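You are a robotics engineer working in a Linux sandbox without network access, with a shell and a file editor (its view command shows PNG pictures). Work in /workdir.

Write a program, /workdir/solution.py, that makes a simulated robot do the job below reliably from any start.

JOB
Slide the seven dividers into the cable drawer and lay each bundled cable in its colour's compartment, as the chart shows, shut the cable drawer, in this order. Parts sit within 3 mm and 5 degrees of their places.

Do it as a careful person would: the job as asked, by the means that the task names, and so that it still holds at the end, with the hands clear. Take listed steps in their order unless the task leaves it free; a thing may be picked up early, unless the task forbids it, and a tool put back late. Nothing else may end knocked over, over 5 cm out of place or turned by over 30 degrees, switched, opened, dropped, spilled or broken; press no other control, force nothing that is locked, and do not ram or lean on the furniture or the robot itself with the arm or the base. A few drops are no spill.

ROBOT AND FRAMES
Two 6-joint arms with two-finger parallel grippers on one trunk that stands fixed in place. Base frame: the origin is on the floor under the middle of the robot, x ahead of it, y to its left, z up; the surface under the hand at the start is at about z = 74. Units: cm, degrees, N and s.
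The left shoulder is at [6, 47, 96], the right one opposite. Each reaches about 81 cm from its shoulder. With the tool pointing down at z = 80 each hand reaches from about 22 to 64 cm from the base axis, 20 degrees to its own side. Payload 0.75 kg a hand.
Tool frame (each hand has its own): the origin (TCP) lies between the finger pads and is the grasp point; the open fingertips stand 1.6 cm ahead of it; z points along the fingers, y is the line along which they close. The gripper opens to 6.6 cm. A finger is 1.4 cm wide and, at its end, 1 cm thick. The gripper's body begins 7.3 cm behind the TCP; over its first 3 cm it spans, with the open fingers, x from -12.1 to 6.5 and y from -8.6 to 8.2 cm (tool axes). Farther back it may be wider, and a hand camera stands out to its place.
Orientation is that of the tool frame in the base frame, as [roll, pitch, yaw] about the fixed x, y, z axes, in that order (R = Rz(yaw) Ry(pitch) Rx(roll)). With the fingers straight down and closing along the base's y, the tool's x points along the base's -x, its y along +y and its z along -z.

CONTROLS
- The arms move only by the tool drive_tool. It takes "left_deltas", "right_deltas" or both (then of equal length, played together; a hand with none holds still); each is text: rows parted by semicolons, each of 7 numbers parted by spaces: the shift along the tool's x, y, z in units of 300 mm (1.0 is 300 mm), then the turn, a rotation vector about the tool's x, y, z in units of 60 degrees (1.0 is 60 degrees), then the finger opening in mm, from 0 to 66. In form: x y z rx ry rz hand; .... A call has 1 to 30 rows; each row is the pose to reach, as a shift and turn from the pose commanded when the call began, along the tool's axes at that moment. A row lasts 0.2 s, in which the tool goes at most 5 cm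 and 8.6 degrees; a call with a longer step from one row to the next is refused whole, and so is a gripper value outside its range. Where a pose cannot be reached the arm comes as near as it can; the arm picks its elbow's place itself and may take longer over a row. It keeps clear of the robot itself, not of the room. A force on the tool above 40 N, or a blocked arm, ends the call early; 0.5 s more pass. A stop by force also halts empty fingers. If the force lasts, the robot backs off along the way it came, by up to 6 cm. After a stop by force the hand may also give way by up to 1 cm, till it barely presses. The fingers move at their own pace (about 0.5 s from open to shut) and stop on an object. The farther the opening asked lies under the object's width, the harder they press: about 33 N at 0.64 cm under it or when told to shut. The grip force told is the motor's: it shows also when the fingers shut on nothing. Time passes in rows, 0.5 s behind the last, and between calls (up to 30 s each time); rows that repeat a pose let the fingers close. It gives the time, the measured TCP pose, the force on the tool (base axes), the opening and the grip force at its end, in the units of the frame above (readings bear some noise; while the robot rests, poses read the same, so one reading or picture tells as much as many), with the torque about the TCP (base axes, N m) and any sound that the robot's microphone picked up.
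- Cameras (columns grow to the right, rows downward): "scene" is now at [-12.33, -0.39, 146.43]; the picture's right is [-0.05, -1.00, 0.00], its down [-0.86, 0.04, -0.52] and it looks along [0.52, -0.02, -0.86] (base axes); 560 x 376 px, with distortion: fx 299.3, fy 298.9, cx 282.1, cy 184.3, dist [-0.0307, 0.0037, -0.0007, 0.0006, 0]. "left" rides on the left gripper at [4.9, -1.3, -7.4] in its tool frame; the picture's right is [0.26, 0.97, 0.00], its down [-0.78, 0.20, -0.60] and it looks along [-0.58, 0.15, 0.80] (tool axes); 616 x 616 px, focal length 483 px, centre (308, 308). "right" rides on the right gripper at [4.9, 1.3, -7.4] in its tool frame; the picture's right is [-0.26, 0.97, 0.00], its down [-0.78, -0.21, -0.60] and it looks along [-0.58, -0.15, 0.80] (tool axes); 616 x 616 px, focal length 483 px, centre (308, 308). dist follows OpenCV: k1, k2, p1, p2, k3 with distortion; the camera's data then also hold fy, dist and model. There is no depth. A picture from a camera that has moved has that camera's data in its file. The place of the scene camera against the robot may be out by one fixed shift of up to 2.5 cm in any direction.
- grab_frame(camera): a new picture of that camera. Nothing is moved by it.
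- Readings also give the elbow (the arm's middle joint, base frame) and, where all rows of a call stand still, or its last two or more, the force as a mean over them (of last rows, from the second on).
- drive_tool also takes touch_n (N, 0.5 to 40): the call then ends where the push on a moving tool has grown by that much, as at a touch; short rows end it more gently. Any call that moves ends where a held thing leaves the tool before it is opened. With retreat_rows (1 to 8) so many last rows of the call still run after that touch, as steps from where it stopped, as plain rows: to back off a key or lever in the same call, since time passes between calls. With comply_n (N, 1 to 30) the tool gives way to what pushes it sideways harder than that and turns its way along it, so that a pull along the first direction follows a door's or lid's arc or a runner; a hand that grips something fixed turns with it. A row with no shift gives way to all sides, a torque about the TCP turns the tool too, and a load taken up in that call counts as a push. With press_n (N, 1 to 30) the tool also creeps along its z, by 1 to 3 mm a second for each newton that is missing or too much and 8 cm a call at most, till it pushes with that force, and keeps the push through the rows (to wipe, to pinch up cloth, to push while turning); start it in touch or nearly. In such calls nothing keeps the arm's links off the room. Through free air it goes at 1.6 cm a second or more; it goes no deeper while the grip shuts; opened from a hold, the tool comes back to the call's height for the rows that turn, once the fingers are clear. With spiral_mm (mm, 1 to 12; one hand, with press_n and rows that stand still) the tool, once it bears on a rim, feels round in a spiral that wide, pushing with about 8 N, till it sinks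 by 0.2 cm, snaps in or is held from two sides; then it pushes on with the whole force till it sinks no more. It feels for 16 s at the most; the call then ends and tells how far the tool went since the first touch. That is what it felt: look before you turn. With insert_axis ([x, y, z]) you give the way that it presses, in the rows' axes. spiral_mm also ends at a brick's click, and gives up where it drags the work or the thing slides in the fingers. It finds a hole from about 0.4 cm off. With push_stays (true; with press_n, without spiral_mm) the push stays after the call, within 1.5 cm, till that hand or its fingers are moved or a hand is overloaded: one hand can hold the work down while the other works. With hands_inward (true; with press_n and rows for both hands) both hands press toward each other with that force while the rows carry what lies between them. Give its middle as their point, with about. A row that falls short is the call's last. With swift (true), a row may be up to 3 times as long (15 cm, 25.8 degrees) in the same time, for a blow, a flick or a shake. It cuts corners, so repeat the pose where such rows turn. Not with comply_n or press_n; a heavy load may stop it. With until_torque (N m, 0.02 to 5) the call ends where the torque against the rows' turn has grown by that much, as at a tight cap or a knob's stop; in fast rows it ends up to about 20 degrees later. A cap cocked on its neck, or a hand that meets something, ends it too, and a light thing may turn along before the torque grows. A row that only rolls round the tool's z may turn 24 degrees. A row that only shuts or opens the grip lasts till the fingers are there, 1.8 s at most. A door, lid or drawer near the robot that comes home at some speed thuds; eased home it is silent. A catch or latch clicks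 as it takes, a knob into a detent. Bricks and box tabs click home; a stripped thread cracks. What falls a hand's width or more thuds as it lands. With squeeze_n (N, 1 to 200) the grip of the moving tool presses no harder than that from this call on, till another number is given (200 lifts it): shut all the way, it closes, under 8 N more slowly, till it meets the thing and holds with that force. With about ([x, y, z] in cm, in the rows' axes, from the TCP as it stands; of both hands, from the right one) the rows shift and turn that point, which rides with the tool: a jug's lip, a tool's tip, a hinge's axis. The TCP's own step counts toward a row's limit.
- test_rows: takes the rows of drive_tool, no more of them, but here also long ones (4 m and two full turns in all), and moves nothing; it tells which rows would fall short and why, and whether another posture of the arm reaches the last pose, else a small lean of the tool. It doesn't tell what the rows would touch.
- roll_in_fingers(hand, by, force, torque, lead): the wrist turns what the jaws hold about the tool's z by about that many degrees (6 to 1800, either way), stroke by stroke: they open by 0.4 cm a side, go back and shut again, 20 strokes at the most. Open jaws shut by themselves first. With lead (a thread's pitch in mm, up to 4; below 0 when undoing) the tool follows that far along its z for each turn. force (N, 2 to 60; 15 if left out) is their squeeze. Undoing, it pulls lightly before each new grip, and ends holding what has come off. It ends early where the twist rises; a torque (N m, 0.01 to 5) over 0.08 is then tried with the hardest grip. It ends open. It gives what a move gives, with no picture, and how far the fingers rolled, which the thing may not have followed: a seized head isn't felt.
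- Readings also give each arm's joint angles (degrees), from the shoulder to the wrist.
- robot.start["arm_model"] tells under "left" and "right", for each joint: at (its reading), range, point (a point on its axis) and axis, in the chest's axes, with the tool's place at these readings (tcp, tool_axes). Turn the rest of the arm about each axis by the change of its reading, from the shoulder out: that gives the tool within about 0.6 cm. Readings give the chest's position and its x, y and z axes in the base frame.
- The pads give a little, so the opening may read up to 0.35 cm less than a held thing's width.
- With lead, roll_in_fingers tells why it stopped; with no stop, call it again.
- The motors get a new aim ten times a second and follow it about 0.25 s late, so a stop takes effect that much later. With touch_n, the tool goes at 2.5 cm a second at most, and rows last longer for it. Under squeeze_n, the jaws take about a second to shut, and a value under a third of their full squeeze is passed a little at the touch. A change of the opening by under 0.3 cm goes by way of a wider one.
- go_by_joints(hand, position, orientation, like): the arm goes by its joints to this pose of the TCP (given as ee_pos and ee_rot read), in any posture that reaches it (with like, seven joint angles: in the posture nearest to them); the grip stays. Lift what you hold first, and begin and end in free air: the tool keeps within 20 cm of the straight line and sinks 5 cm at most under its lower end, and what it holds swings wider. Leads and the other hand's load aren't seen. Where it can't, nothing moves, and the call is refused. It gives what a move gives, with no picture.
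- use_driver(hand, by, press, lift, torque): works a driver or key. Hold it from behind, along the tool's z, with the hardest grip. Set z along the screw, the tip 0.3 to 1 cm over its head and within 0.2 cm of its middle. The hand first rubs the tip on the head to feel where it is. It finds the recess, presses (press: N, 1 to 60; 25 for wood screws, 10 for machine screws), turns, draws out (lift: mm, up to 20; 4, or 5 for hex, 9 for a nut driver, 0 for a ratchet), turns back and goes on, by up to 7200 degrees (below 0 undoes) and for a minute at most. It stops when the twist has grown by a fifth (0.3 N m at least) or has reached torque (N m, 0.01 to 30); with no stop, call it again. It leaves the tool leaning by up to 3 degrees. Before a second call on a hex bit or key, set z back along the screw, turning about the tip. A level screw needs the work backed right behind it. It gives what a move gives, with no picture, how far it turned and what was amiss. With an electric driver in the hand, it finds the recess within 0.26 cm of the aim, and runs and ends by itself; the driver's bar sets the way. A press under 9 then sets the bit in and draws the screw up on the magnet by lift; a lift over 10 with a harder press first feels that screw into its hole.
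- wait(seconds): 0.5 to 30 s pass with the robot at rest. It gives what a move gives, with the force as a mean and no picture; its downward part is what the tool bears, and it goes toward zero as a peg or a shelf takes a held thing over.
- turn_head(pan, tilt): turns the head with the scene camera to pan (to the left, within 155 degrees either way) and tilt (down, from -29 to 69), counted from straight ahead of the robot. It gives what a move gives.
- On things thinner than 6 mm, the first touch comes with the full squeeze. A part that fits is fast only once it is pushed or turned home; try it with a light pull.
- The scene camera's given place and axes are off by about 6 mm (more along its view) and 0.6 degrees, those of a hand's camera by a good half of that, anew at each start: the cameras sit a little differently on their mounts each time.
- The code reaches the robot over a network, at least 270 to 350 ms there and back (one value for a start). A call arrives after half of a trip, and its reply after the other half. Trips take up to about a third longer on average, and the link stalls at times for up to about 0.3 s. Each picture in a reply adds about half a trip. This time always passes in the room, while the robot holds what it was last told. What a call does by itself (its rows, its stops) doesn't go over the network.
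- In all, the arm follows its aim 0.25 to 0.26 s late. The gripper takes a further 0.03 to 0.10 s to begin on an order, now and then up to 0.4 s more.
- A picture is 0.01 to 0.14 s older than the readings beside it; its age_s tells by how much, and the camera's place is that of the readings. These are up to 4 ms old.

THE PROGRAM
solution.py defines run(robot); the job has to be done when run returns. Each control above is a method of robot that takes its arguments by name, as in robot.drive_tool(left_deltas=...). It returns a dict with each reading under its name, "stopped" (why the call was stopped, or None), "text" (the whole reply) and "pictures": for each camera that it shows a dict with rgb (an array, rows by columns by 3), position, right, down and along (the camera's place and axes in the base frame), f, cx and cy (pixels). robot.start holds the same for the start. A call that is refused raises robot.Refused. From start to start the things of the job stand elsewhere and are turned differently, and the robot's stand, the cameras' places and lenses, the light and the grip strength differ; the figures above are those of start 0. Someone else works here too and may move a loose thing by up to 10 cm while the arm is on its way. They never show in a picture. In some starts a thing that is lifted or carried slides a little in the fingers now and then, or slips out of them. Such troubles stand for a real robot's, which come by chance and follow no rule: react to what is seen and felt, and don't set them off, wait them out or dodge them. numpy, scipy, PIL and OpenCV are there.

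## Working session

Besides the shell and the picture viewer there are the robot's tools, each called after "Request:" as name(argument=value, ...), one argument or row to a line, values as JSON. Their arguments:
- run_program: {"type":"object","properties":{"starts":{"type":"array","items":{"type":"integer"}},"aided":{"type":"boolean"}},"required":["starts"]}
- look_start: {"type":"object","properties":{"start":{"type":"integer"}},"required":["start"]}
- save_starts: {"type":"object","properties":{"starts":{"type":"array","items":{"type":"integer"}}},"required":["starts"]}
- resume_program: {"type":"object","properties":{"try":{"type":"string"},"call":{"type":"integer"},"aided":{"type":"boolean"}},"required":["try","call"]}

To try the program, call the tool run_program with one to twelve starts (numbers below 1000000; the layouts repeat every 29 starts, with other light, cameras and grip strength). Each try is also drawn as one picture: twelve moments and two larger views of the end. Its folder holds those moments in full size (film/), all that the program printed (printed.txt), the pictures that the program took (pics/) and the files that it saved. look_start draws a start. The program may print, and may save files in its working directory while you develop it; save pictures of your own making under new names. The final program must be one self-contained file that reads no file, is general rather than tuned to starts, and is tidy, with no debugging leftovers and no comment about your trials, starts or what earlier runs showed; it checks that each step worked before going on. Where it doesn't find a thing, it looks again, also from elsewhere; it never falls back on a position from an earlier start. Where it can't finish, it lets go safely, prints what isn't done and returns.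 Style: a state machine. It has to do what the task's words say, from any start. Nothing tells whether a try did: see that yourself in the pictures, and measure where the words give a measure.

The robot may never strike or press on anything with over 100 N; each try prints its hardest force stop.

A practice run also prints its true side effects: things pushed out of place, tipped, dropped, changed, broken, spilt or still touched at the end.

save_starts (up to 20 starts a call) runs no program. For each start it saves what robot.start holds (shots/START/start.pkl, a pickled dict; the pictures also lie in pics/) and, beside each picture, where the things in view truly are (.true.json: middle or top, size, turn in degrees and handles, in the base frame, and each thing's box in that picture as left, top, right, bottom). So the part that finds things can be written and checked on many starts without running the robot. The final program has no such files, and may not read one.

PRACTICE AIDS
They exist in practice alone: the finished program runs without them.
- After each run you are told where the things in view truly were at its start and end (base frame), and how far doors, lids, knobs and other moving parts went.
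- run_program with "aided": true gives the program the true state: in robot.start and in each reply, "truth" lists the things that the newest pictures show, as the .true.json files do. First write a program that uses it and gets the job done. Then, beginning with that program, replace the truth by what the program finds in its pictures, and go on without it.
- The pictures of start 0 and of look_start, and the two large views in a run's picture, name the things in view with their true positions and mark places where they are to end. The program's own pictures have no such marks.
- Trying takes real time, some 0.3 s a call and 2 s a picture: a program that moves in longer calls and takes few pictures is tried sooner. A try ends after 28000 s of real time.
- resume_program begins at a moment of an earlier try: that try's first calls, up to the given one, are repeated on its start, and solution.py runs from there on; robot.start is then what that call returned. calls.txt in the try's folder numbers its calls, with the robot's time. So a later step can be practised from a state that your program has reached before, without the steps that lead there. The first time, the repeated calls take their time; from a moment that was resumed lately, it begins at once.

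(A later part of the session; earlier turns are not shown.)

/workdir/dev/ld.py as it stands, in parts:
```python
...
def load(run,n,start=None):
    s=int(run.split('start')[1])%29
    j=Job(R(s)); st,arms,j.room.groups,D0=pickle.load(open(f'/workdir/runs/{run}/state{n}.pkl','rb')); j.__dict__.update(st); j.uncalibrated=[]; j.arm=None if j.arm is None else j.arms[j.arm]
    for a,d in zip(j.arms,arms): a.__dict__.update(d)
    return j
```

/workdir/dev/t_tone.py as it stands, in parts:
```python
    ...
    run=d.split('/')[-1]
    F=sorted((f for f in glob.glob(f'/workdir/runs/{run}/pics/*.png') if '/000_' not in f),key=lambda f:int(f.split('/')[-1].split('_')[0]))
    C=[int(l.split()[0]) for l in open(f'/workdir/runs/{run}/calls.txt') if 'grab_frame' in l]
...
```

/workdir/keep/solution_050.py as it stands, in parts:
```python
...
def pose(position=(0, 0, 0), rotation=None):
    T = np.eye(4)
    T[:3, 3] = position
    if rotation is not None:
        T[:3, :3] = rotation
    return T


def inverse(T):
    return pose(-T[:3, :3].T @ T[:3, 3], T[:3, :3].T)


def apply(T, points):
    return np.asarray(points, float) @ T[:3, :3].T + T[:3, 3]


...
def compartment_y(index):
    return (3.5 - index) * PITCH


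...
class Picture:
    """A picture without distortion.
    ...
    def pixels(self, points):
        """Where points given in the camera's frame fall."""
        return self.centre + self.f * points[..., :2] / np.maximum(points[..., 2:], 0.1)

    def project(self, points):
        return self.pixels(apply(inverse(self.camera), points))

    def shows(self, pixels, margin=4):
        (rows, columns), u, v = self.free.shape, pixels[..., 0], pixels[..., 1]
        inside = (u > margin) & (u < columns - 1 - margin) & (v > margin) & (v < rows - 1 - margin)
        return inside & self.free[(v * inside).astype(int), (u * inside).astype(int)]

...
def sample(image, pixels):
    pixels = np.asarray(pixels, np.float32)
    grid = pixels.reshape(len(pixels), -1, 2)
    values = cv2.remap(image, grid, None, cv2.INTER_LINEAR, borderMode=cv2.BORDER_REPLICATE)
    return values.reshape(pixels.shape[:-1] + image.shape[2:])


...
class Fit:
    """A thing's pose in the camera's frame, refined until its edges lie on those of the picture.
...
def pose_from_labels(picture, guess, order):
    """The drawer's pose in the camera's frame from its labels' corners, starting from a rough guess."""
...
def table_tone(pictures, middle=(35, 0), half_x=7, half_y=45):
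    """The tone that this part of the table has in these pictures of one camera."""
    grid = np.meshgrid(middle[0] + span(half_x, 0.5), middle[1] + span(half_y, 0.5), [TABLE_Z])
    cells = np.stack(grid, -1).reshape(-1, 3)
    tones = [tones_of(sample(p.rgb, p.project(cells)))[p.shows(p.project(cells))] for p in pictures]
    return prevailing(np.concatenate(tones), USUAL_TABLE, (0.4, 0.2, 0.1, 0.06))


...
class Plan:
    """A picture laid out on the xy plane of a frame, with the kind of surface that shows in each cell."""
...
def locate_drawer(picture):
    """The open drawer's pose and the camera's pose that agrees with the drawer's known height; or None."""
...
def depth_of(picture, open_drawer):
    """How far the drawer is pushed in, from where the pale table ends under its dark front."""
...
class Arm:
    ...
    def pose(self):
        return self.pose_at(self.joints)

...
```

View /workdir/runs/050_start735368/film.png

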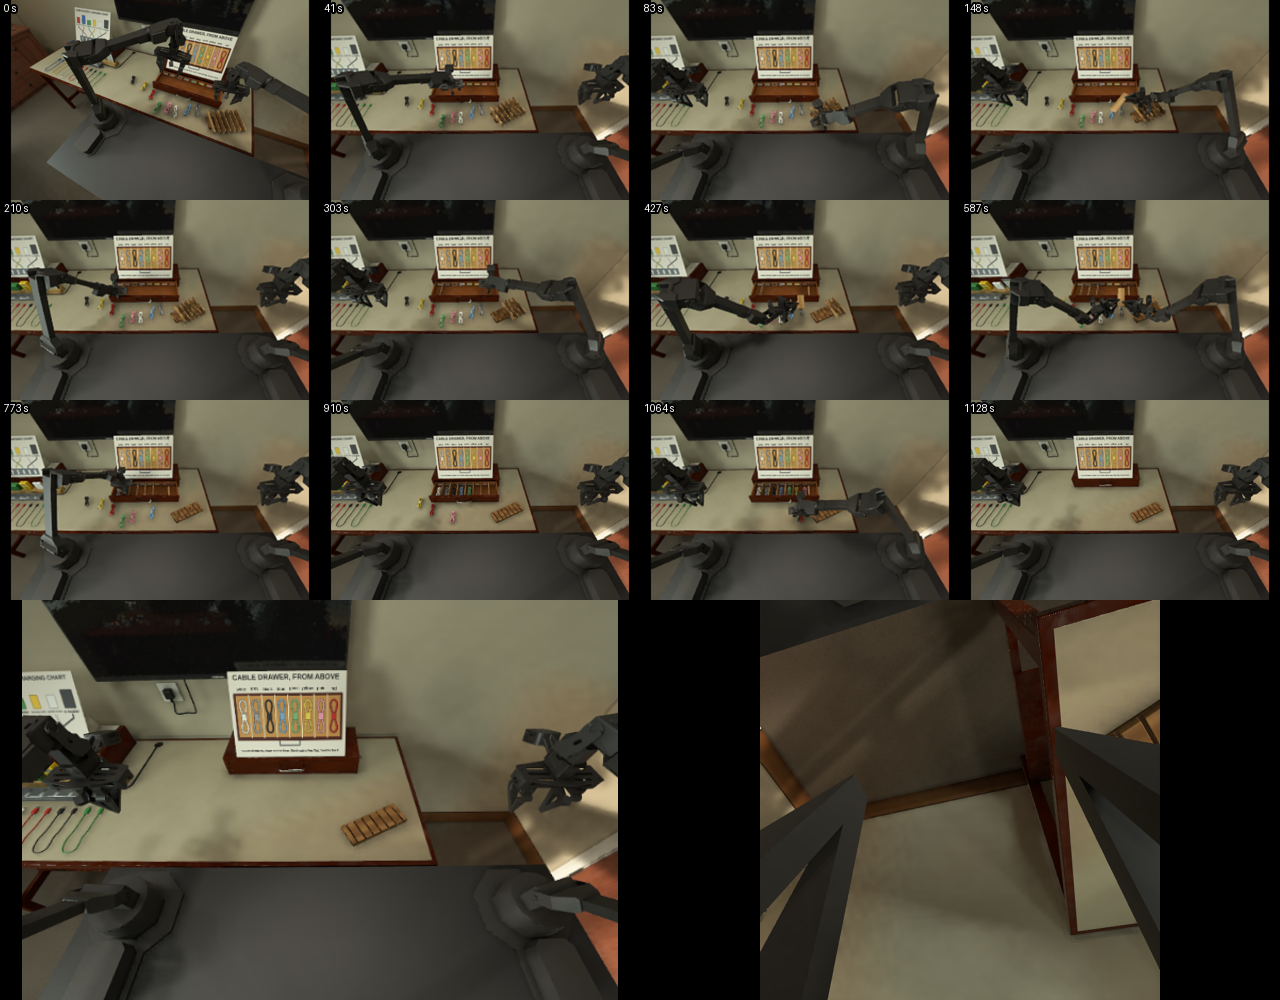

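View /workdir/runs/050_start475165/film.png

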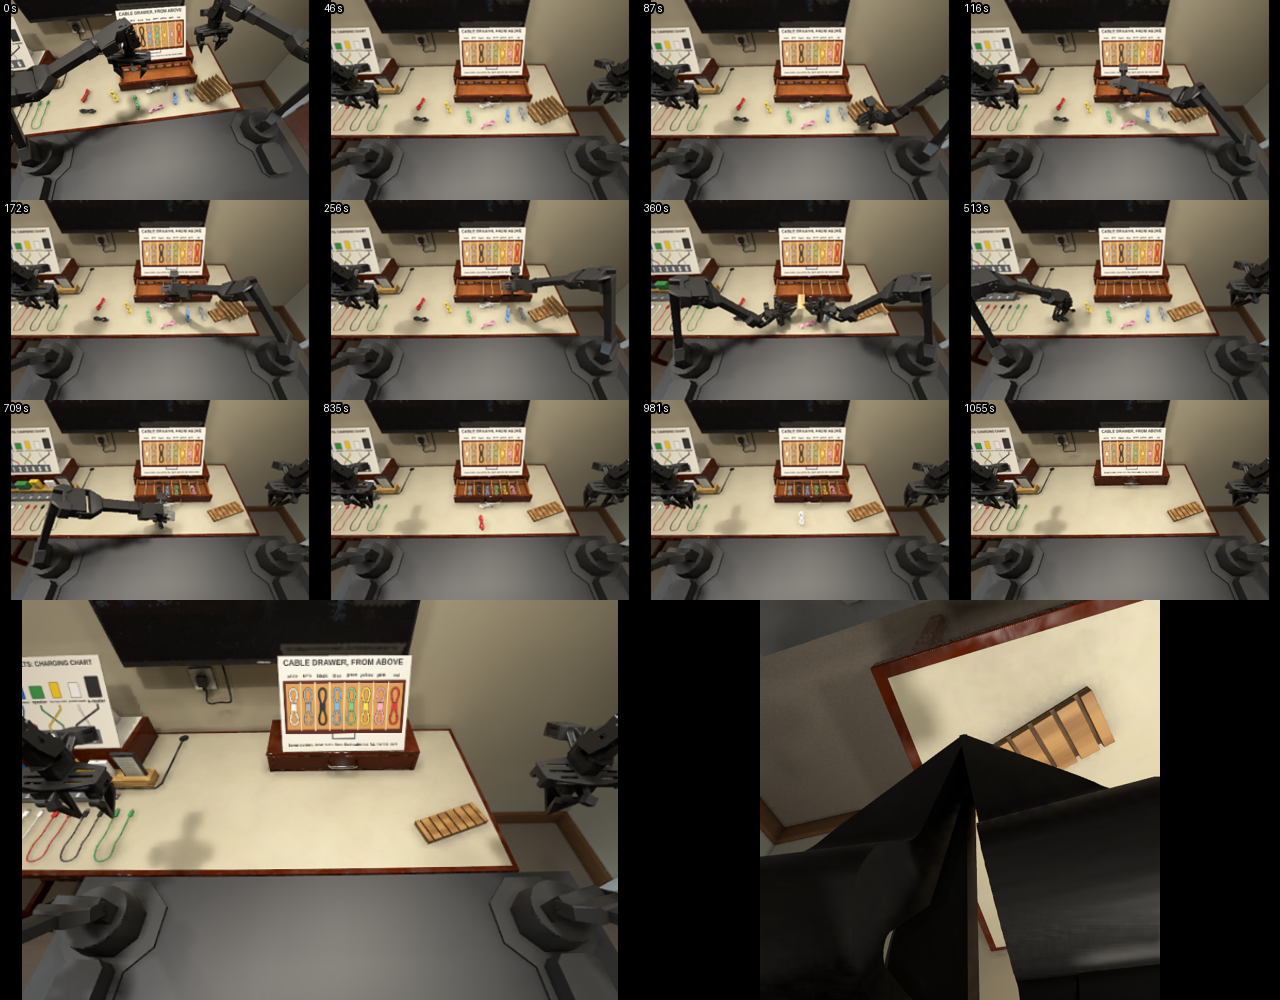

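```bash
cd /workdir && ls runs/050_start735368 runs/050_start735368/film && ls runs/050_start735368/pics | tail -8 && tail -15 runs/050_start735368/calls.txt | cut -c1-200; cat dev/t_end.py
```

```text
runs/050_start735368:
calls.txt
film
film.png
pics
printed.txt
solution.py

runs/050_start735368/film:
00_0s.png
01_41s.png
02_83s.png
03_148s.png
04_210s.png
05_303s.png
06_427s.png
07_587s.png
08_773s.png
09_910s.png
10_1064s.png
11_1128s.png
529_right.json
529_right.png
536_right.json
536_right.png
544_right.json
544_right.png
558_scene.json
558_scene.png
491 1086.5 s drive_tool
492 1086.9 s grab_frame
493 1092.1 s drive_tool
494 1097.6 s drive_tool
495 1099.5 s drive_tool
496 1105.0 s drive_tool
497 1108.4 s drive_tool
498 1110.7 s drive_tool
499 1112.9 s drive_tool
500 1115.6 s drive_tool
501 1117.5 s drive_tool
502 1119.1 s drive_tool
503 1125.5 s drive_tool
504 1126.9 s turn_head
505 1127.2 s grab_frame
import sys; sys.path.insert(0,'/workdir/dev')
from viz import *
ims=[]
for run in sys.argv[1:]:
    F=sorted((f for f in glob.glob(f'/workdir/runs/{run}/pics/*scene.png')),key=lambda f:int(f.split('/')[-1].split('_')[0]))
    im=np.array(Image.open(F[-1]).convert('RGB'))[40:260,90:470].copy(); cv2.putText(im,run[4:],(5,212),0,.6,(0,255,0),2); ims.append(im)
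sheet(ims,3,'/workdir/dev/v.png',1.3)
```

View /workdir/start0/pics/000_scene.png

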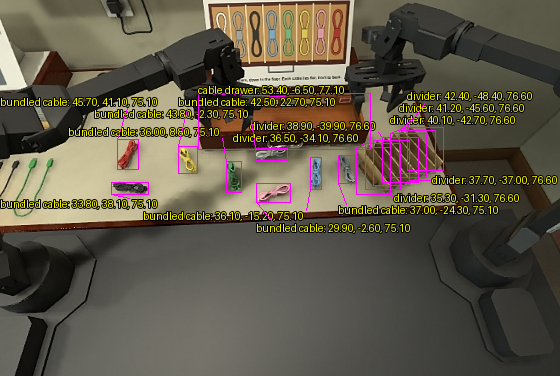

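```bash
cd /workdir && ls start0/pics shots 2>/dev/null | head -20; ls shots/0/pics 2>/dev/null; python3 - <<'EOF'
import json,glob
f=sorted(glob.glob('/workdir/shots/0/pics/*scene*true.json'))
print(f)
if f:
    d=json.load(open(f[0])); 
    for t in (d if isinstance(d,list) else d.get('things',d)): print(t)
EOF
cat dev/spy.py | head -120
```

```text
shots:
0
1
10
1000
1001
1002
1003
1004
1005
1006
1007
1008
1009
1010
1011
1012
1013
1014
1015
000_left.json
000_left.png
000_left.true.json
000_right.json
000_right.png
000_right.true.json
000_scene.json
000_scene.png
000_scene.true.json
['/workdir/shots/0/pics/000_scene.true.json']
{'name': 'divider', 'centre': [35.3, -31.3, 76.6], 'size': [0.4, 14.9, 4.0], 'yaw': -68.0, 'tilt': 0, 'foot_top_z': [74.6, 78.6], 'box': [356, 147, 390, 194]}
{'name': 'divider', 'centre': [36.5, -34.1, 76.6], 'size': [0.4, 14.9, 4.0], 'yaw': -68.0, 'tilt': 0, 'foot_top_z': [74.6, 78.6], 'box': [365, 143, 400, 189]}
{'name': 'divider', 'centre': [37.7, -37.0, 76.6], 'size': [0.4, 14.9, 4.0], 'yaw': -68.0, 'tilt': 0, 'foot_top_z': [74.6, 78.6], 'box': [373, 140, 409, 185]}
{'name': 'divider', 'centre': [38.9, -39.9, 76.6], 'size': [0.4, 14.9, 4.0], 'yaw': -68.0, 'tilt': 0, 'foot_top_z': [74.6, 78.6], 'box': [382, 137, 418, 182]}
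{'name': 'divider', 'centre': [40.1, -42.7, 76.6], 'size': [0.4, 14.9, 4.0], 'yaw': -68.0, 'tilt': 0, 'foot_top_z': [74.6, 78.6], 'box': [390, 133, 426, 177]}
{'name': 'divider', 'centre': [41.2, -45.6, 76.6], 'size': [0.4, 14.9, 4.0], 'yaw': -68.0, 'tilt': 0, 'foot_top_z': [74.6, 78.6], 'box': [399, 130, 435, 173]}
{'name': 'divider', 'centre': [42.4, -48.4, 76.6], 'size': [0.4, 14.9, 4.0], 'yaw': -68.0, 'tilt': 0, 'foot_top_z': [74.6, 78.6], 'box': [407, 127, 443, 170]}
{'name': 'bundled cable', 'centre': [43.8, -2.3, 75.1], 'size': [10.1, 3.0, 2.3], 'yaw': 103.0, 'tilt': 0, 'foot_top_z': [74.0, 76.3], 'box': [255, 148, 287, 160]}
{'name': 'bundled cable', 'centre': [37.0, -24.3, 75.1], 'size': [10.2, 3.1, 2.3], 'yaw': 7.0, 'tilt': 0, 'foot_top_z': [74.0, 76.3], 'box': [338, 155, 355, 183]}
{'name': 'bundled cable', 'centre': [33.8, 38.1, 75.1], 'size': [10.2, 2.9, 2.3], 'yaw': -102.0, 'tilt': 0, 'foot_top_z': [73.9, 76.3], 'box': [111, 182, 148, 194]}
{'name': 'bundled cable', 'centre': [36.1, -15.2, 75.1], 'size': [10.2, 2.9, 2.3], 'yaw': 168.0, 'tilt': 0, 'foot_top_z': [74.0, 76.3], 'box': [310, 157, 321, 189]}
{'name': 'bundled cable', 'centre': [36.0, 8.8, 75.1], 'size': [10.2, 3.0, 2.3], 'yaw': -168.0, 'tilt': 0, 'foot_top_z': [74.0, 76.3], 'box': [226, 161, 241, 192]}
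{'name': 'bundled cable', 'centre': [42.5, 22.7, 75.1], 'size': [10.2, 2.9, 2.3], 'yaw': -152.0, 'tilt': 0, 'foot_top_z': [74.0, 76.3], 'box': [178, 146, 197, 173]}
{'name': 'bundled cable', 'centre': [29.9, -2.6, 75.1], 'size': [10.2, 2.8, 2.2], 'yaw': -70.0, 'tilt': 1, 'foot_top_z': [73.9, 76.2], 'box': [256, 183, 290, 202]}
{'name': 'bundled cable', 'centre': [45.7, 41.1, 75.1], 'size': [10.2, 3.1, 2.3], 'yaw': 167.0, 'tilt': 1, 'foot_top_z': [74.0, 76.3], 'box': [117, 139, 138, 169]}
{'name': 'cable drawer', 'centre': [53.4, -6.5, 77.1], 'handles': [[42.7, -6.5, 79.4]], 'moves': 'slides', 'axis': [-1.0, 0.0, 0.0], 'now': 17.0, 'shut_open': [0.0, 17.0], 'box': [198, 93, 370, 149]}
import pickle, time
np.set_printoptions(precision=2,suppress=True,linewidth=190)
OUT=open('log.txt','w'); LOG=[]
def log(*a): print(*a,file=OUT,flush=True)
class Spy:
    def __init__(s,r): s.r=r; s.start=r.start; s.Refused=r.Refused; s.truth=r.start.get('truth'); s.D0=(things(s.truth or [],'cable drawer') or [{'centre':None}])[0]['centre']; s.n=0; s.t=0; s.grabs=0
    def __getattr__(s,k):
        def f(**kw):
            o=getattr(s.r,k)(**kw); s.n+=1; s.t=o.get('time',s.t)
            if k=='grab_frame': s.truth=o.get('truth'); s.pic=o['pictures'][kw['camera']]; s.pic['index']=s.grabs; s.pic['truth']=s.truth; s.grabs+=1
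            elif o.get('stopped') or 'reach' in o['text'] or 'ound' in o['text']: log('   !!',s.n,k,o.get('stopped'),[l for l in o['text'].split('\n') if 'reach' in l or 'ound' in l])
            return o
        return f
def things(t,name): return [x for x in (t if isinstance(t,list) else t['things']) if x['name']==name]
def eul(T): return Rotation.from_matrix(T[:3,:3]).as_euler('xyz',degrees=True)
def true_divider(arm,k):
    r=arm.robot
    if not r.truth or r.D0 is None: return None
    p=np.array([r.D0[0]+1.8,r.D0[1]+groove_y(k),FLOOR_Z+2]); c=things(r.truth,'divider')
    if not c: return None
    t=min(c,key=lambda x:np.linalg.norm(x['centre']-p)); return np.r_[t['centre']-p,t['yaw']%180-90,t['foot_top_z'][1]-t['foot_top_z'][0]-4]
DUMP=open('dump.pkl','wb')
class Ref:
    pass
def slim(x):
    if isinstance(x,list) and x and isinstance(x[0],Picture): return ('PICS',[slim(p) for p in x])
    if isinstance(x,Picture): return ('PIC',dict({k:v for k,v in x.__dict__.items() if k not in('rgb','free')},free=np.packbits(x.free),shape=x.free.shape))
    if isinstance(x,np.ndarray) and x.ndim==3 and len(x)>200: return ('GRID',next((k for k,v in globals().items() if v is x),None))
    return x
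def dump(tag,*a,**k): pickle.dump((tag,[slim(x) for x in a],{n:slim(x) for n,x in k.items()}),DUMP); DUMP.flush()
def dumped(name):
    f=globals()[name]
    def g(*a,**k): dump(name,*a,**k); return f(*a,**k)
    globals()[name]=g
for n_ in ('fit_divider','fit_drawer','fit_cable','fit_laid_cable','fit_rack','first_in_rack','track_drawer','find_stray_divider'):
    if n_ in globals(): dumped(n_)
_init=Picture.__init__
def _init2(s,d): _init(s,d); s.index=d.get('index'); s.truth=d.get('truth')
Picture.__init__=_init2
def true_offset(arm,G):
    c=things(arm.robot.truth or [],'divider')
    if not c: return None
    t=min(c,key=lambda x:np.linalg.norm(x['centre']-G[:3,3])); return np.r_[apply(inverse(G),t['centre']),wrap(t['yaw']+90-heading(G[:3,0]),180)]

JOB=[]
def to_true(): 
    j=JOB[0]; d=j.robot.D0; return pose([d[0]+1.8,d[1],FLOOR_Z])@inverse(j.open_drawer)
def true_cable(arm,G,colour):
    c=things(arm.robot.truth or [],'bundled cable')
    if not c or arm.robot.D0 is None: return None
    G=to_true()@G; t=min(c,key=lambda x:np.linalg.norm(x['centre']-G[:3,3])); return np.r_[apply(inverse(G),t['centre']),wrap(t['yaw']-heading(G[:3,0]),180),t['foot_top_z'][1]-t['foot_top_z'][0]]
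def true_laid(arm,colour): return true_cable(arm,JOB[0].compartment(colour),colour)
_to=true_offset
def true_offset(arm,G): return None if arm.robot.D0 is None else _to(arm,to_true()@G)
def true_stray(arm,G):
    c=things(arm.robot.truth or [],'divider')
    if not c or arm.robot.D0 is None: return None
    G=to_true()@G; t=min(c,key=lambda x:np.linalg.norm(x['centre']-G[:3,3])); return np.array(t['centre']),t['centre']-G[:3,3],t['yaw'],t['tilt'],t['foot_top_z']
def save_state(job):
    st={k:(job.arms.index(v) if isinstance(v,Arm) else v) for k,v in job.__dict__.items() if k not in('robot','room','arms','uncalibrated','gentle_grips')}
    pickle.dump((st,[{k:v for k,v in a.__dict__.items() if k not in('robot','room')} for a in job.arms],job.room.groups,job.robot.D0),open(f'state{job.robot.n}.pkl','wb'))
def load_state(job,blob):
    st,arms,job.room.groups,job.robot.D0=pickle.loads(blob); job.__dict__.update(st); job.uncalibrated=[]; job.arm=None if job.arm is None else job.arms[job.arm]
    for a,d in zip(job.arms,arms): a.__dict__.update(d)
def dev_setup(job): pass
def dev_run(job):
    import traceback
    JOB.append(job); dev_setup(job)
    try: job.run()
    except Exception: log(traceback.format_exc()); print(traceback.format_exc()[-400:])
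def note_bug(t):
    import traceback
    if not isinstance(t,Setback): log('BUG',traceback.format_exc()); print('BUG')
```

```bash
cd /workdir && md5sum solution.py keep/solution_050.py && cat > solution.py <<'EOF'
def run(robot):
    def show(tag, reply):
        things = reply.get('truth') or []
        print(tag, len(things), [(t['name'], t['centre'], t.get('now')) for t in things])
    show('as left', robot.start)
    for pan, tilt in ((0, 50), (0, 58), (-10, 40), (12, 40)):
        robot.turn_head(pan=pan, tilt=tilt)
        show((pan, tilt), robot.grab_frame(camera='scene'))
EOF
for r in 735368 475165 565243 845385; do tail -1 runs/050_start$r/calls.txt; done
```

```text
de49f4bfe01aa42315ce4f7c911b6ed7  solution.py
de49f4bfe01aa42315ce4f7c911b6ed7  keep/solution_050.py
505 1127.2 s grab_frame
483 1054.8 s grab_frame
490 1083.8 s grab_frame
578 1326.3 s grab_frame
```

Request:
resume_program(
  try="050_start735368",
  call=505,
  aided=true,
)

```text
start 735368: the program ran to its end; ended at 1120 s after 8 calls; force stops 3, the hardest at 62 N; side effects: none; picture: runs/051_start735368/film.png
truly, at the start (base frame, cm): divider middle [33.3, -8.2, 76.6], turned -64.0 degrees; divider middle [34.7, -10.9, 76.6], turned -64.0 degrees; divider middle [36.1, -13.7, 76.6], turned -64.0 degrees; divider middle [37.4, -16.5, 76.6], turned -64.0 degrees; divider middle [38.8, -19.3, 76.6], turned -64.0 degrees; divider middle [40.2, -22.1, 76.6], turned -64.0 degrees; divider middle [41.6, -24.8, 76.6], turned -64.0 degrees; bundled cable middle [32.7, 15.2, 75.1], turned -170.0 degrees; bundled cable middle [39.5, 1.6, 75.1], turned 8.0 degrees; bundled cable middle [47.5, 57.4, 75.1], turned 19.0 degrees; bundled cable middle [36.9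, 7.7, 75.1], turned 170.0 degrees; bundled cable middle [30.7, 27.2, 75.1], turned 180.0 degrees; bundled cable middle [45.0, 45.4, 75.1], turned 3.0 degrees; bundled cable middle [33.6, 20.5, 75.1], turned 180.0 degrees; bundled cable middle [39.7, 35.8, 75.1], turned 4.0 degrees; cable drawer middle [53.4, 13.5, 77.1], slid to 17.0 (shut 0.0, open 17.0)
truly, at the end (base frame, cm): 
truly, parts that move: cable drawer slides from 0 (shut) to 170 (open) mm: 170 at the start, 164.9 to 170 on the way, 164.9 at the end
as left 0 []
(0, 50) 0 []
(0, 58) 0 []
(-10, 40) 0 []
(12, 40) 0 []
```

```bash
cd /workdir && cp solution.py dev/probe_end.py && cp keep/solution_050.py solution.py && md5sum solution.py && ls runs/051_start735368 runs/051_start735368/film runs/051_start735368/pics && cat runs/051_start735368/calls.txt | tail -12
```

```text
de49f4bfe01aa42315ce4f7c911b6ed7  solution.py
runs/051_start735368:
calls.txt
film
film.png
pics
printed.txt
solution.py

runs/051_start735368/film:
00_0s.png
01_47s.png
02_104s.png
03_153s.png
04_222s.png
05_349s.png
06_495s.png
07_765s.png
08_898s.png
09_1050s.png
10_1115s.png
11_1120s.png

runs/051_start735368/pics:
561_scene.json
561_scene.png
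563_scene.json
563_scene.png
565_scene.json
565_scene.png
567_scene.json
567_scene.png
569_scene.json
569_scene.png
502 1105.6 s drive_tool
503 1109.5 s drive_tool
504 1110.7 s turn_head
505 1111.0 s grab_frame
506 1112.6 s turn_head
507 1113.0 s grab_frame
508 1114.6 s turn_head
509 1114.9 s grab_frame
510 1116.7 s turn_head
511 1117.1 s grab_frame
512 1118.8 s turn_head
513 1119.2 s grab_frame
```

View /workdir/runs/051_start735368/film.png

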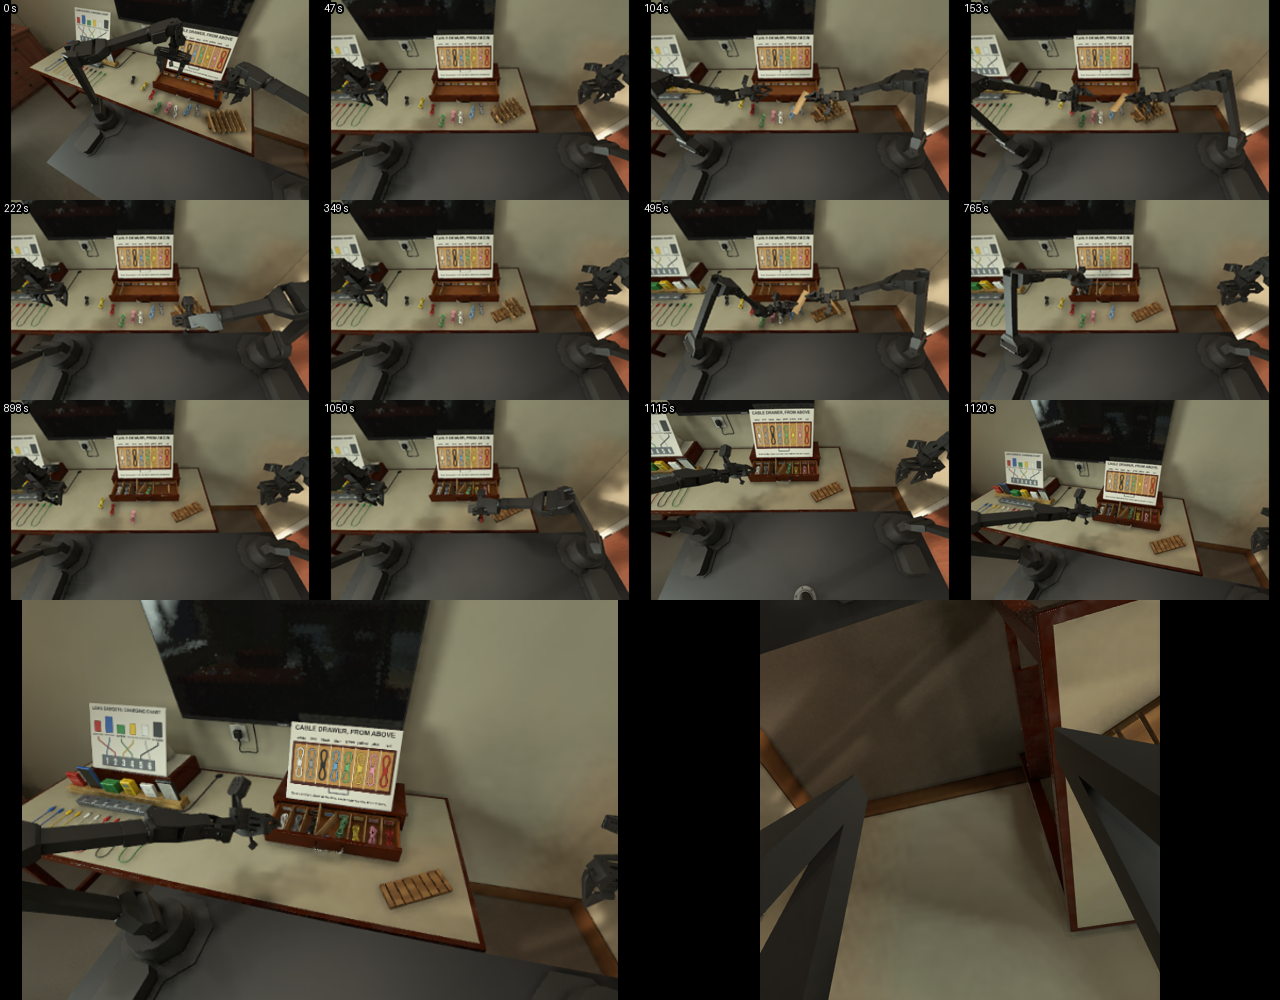

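```bash
cd /workdir && cat > dev/t_shut.py <<'EOF'
import sys,glob,json,importlib.util,numpy as np,cv2
from PIL import Image
sp=importlib.util.spec_from_file_location('S','/workdir/keep/solution_050.py'); S=importlib.util.module_from_spec(sp); sp.loader.exec_module(S)
def load(f):
    d=json.load(open(f[:-4]+'.json')); d['rgb']=np.array(Image.open(f).convert('RGB')); return d
tiles=[]
for run in sys.argv[1:]:
    F=sorted(glob.glob(f'/workdir/runs/{run}/pics/*scene.png'),key=lambda f:int(f.split('/')[-1].split('_')[0]))
    found=None
    for f in F[:-1]:
        d=load(f)
        if np.abs(np.array(d['along'])-load(F[-1])['along']).max()>0.01: continue
        p=S.Picture(d); p.table=S.table_tone([p]); found=S.locate_drawer(p)
        if found is not None: break
    D,err=found[0],S.inverse(p.camera)@found[1]
    e=S.Picture(load(F[-1])); e.camera=e.camera@err; e.table=S.table_tone([e])
    # the front's foot and top edges, searched along the travel
    edges=np.array([([x,-S.PANEL_Y,z],[x,S.PANEL_Y,z]) for x,z in ((S.PANEL_X,S.PANEL_FOOT),)]+[([S.PANEL_X,s*S.PANEL_Y,S.PANEL_FOOT],[S.PANEL_X,s*S.PANEL_Y,S.PANEL_TOP]) for s in (-1,1)])
    pl=S.Plan(e,D@S.pose([S.PANEL_X+S.TRAVEL,0,S.PANEL_FOOT]),4,22,0.05)
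    L=np.log(pl.rgb+6).mean((0,2)); g=-np.gradient(L); k=g.argmax(); w=g[k-10:k+11].clip(0)**2
    x=(pl.cells[0,k-10:k+11,0]*w).sum()/w.sum()
    print(run,'depth_of %.2f'%S.depth_of(e,D),' dark edge against shut %.2f'%x)
    c=e.project(S.apply(D,[S.PANEL_X+S.TRAVEL,0,2])).astype(int)
    im=np.array(Image.open(F[-1]).convert('RGB'))[c[1]-28:c[1]+28,c[0]-95:c[0]+95]
    im=cv2.resize(im,None,fx=2.2,fy=2.2,interpolation=cv2.INTER_CUBIC); cv2.putText(im,run[9:],(4,118),0,.55,(0,160,0),2); tiles.append(im)
while len(tiles)%3: tiles.append(tiles[0]*0)
Image.fromarray(np.vstack([np.hstack(tiles[i:i+3]) for i in range(0,len(tiles),3)])).save('/workdir/dev/v.png')
EOF
python3 dev/t_shut.py $(for r in 14444 93765 151100 75876 833706 905425 480867 668616 475165 565243 845385 735368; do echo 050_start$r; done)
```

```text
050_start14444 depth_of 16.50  dark edge against shut -0.41
050_start93765 depth_of 16.20  dark edge against shut -0.61
050_start151100 depth_of 16.30  dark edge against shut -0.46
050_start75876 depth_of 16.20  dark edge against shut -0.60
050_start833706 depth_of 16.40  dark edge against shut -0.67
050_start905425 depth_of 16.20  dark edge against shut -0.71
050_start480867 depth_of 16.20  dark edge against shut -0.52
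050_start668616 depth_of 16.50  dark edge against shut -0.36
050_start475165 depth_of 16.30  dark edge against shut -0.62
050_start565243 depth_of 16.30  dark edge against shut -0.57
050_start845385 depth_of 16.10  dark edge against shut -0.68
050_start735368 depth_of 16.00  dark edge against shut -0.64
```

View /workdir/dev/v.png

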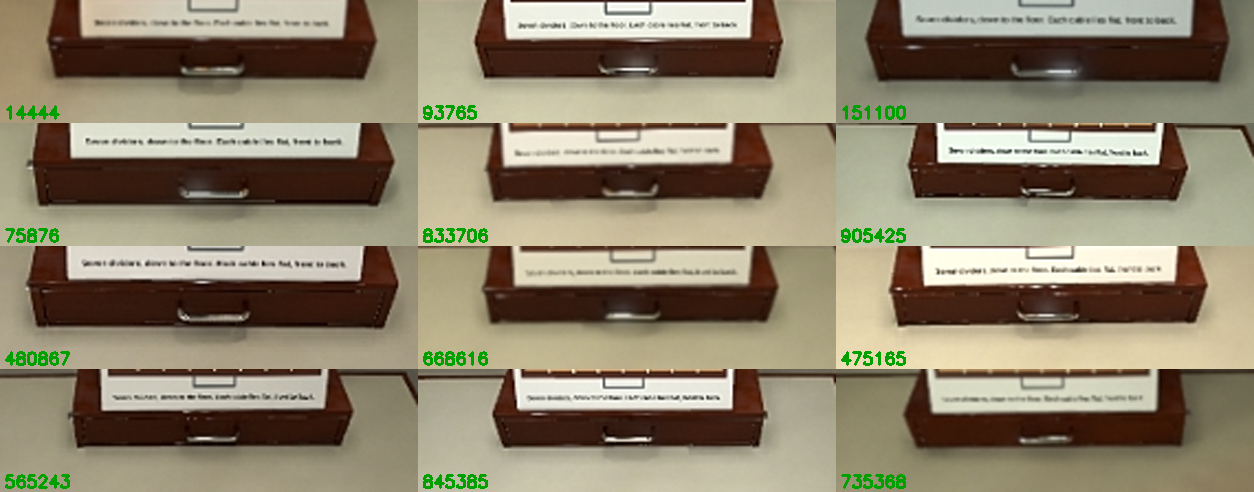

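```bash
cd /workdir && cat > dev/t_in.py <<'EOF'
# for each run: the open drawer in its last head picture, and each compartment from the last hand picture that shows it well
import sys,glob,json,importlib.util,numpy as np,cv2
from PIL import Image
sp=importlib.util.spec_from_file_location('S','/workdir/keep/solution_050.py'); S=importlib.util.module_from_spec(sp); sp.loader.exec_module(S)
def load(f):
    d=json.load(open(f[:-4]+'.json')); d['rgb']=np.array(Image.open(f).convert('RGB')); return d
num=lambda f:int(f.split('/')[-1].split('_')[0])
rows=[]
for run in sys.argv[1:]:
    F=sorted(glob.glob(f'/workdir/runs/{run}/pics/*.png'),key=num)
    H=[f for f in F if 'scene' in f]
    for f in H[1:]:
        p=S.Picture(load(f)); p.table=S.table_tone([p]); found=S.locate_drawer(p)
        if found is not None: break
    D=found[0]; tiles=[None]*8
    for f in reversed([f for f in F if 'scene' not in f]):
        if all(t is not None for t in tiles): break
        p=S.Picture(load(f)); eye=S.apply(S.inverse(D),p.camera[:3,3])
        if not(-22<eye[0]<0 and 15.5<eye[2]<30): continue
        want=[k for k in range(8) if tiles[k] is None and abs(eye[1]-S.compartment_y(k))<8]
        if not want: continue
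        T=S.pose_from_labels(p,S.inverse(p.camera)@D,S.COLOURS)
        if T is None: continue
        T=S.Fit(p,T,S.LABEL_RIMS,[],[5,5,5,4,4,4],(6,3,2),S.inverse(p.camera)@D).T
        for k in want:
            y=S.compartment_y(k); g=np.stack(np.meshgrid(np.linspace(12,-8,200),y+np.linspace(3.8,-3.8,76),[1.2],indexing='ij'),-1)[:,:,0]
            px=p.pixels(S.apply(T,g))
            if p.shows(px[20:170]).mean()>0.95 and px[100,38,1]<400:
                im=S.sample(p.rgb,px); im=(im*min(2,200/np.percentile(im,99))).clip(0,255).astype(np.uint8); cv2.putText(im,str(num(f)),(2,196),0,.35,(0,255,0),1); tiles[k]=im
    row=np.hstack([np.zeros((200,76,3),np.uint8) if t is None else t for t in tiles]+[np.full((200,10,3),255,np.uint8)]); cv2.putText(row,run[9:],(2,14),0,.55,(0,255,0),2); rows.append(row)
while len(rows)%2: rows.append(rows[0]*0)
Image.fromarray(np.vstack([np.hstack(rows[i:i+2]) for i in range(0,len(rows),2)])).save('/workdir/dev/v.png')
EOF
python3 dev/t_in.py $(ls runs | grep ^050_)
```

```text
(no output)
```

View /workdir/dev/v.png

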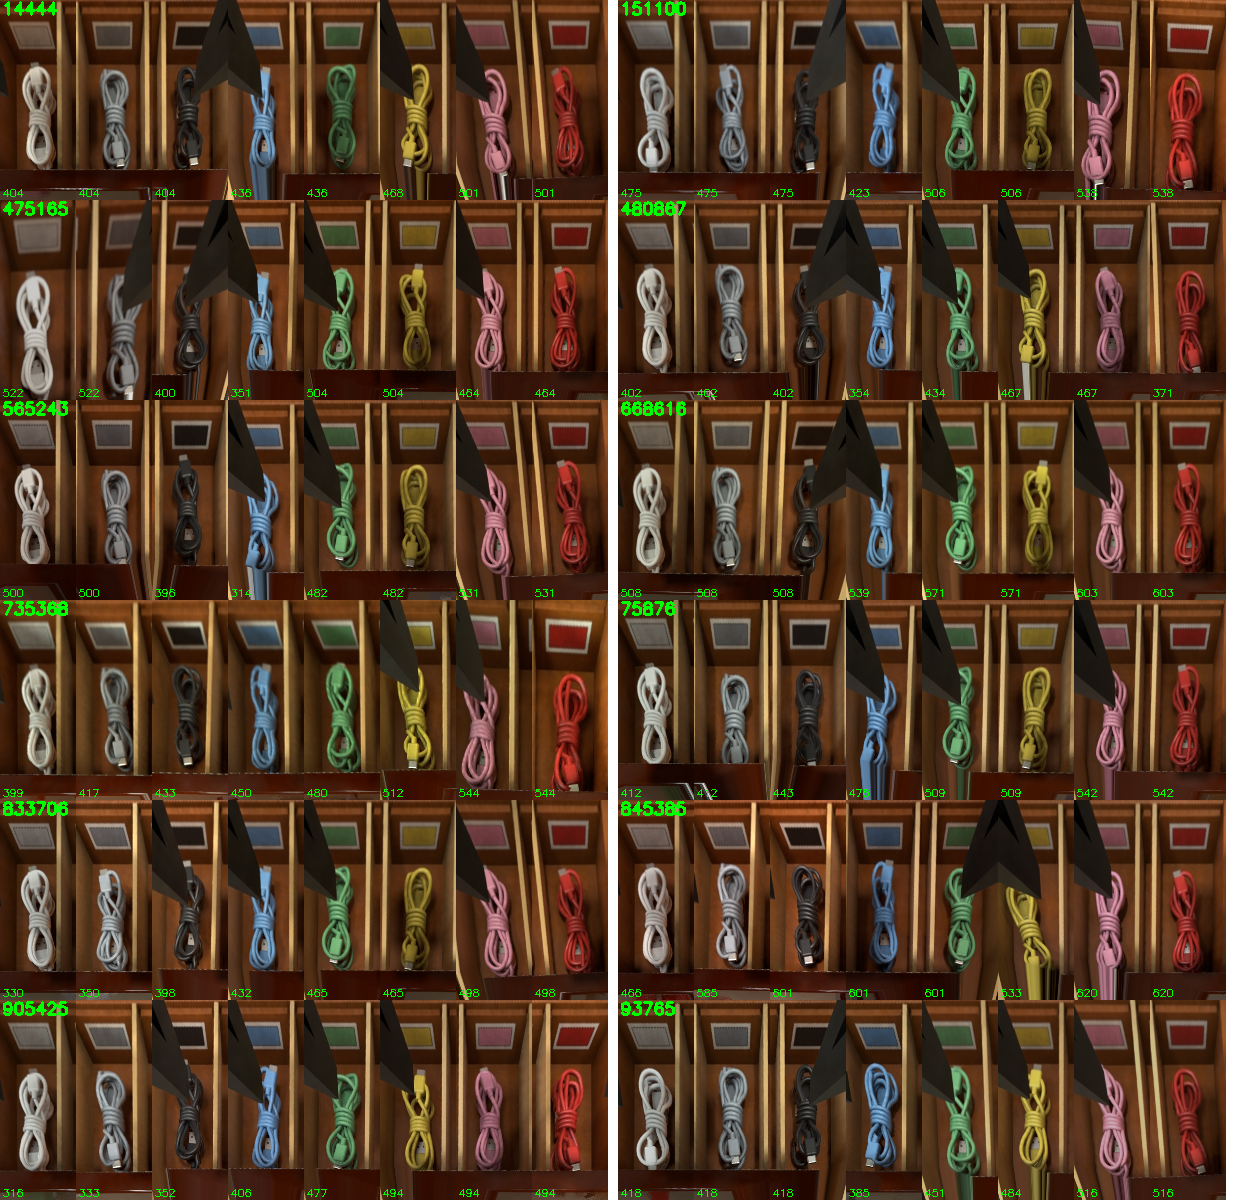

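```bash
cd /workdir && python3 - <<'EOF'
import glob,numpy as np
from PIL import Image
ims=[np.array(Image.open(glob.glob(f'runs/050_start{r}/pics/{n}_*.png')[0]).convert('RGB').resize((420,420))) for r,n in ((833706,350),(905425,333),(845385,585))]
Image.fromarray(np.hstack(ims)).save('dev/v.png')
EOF
md5sum solution.py
```

```text
de49f4bfe01aa42315ce4f7c911b6ed7  solution.py
```

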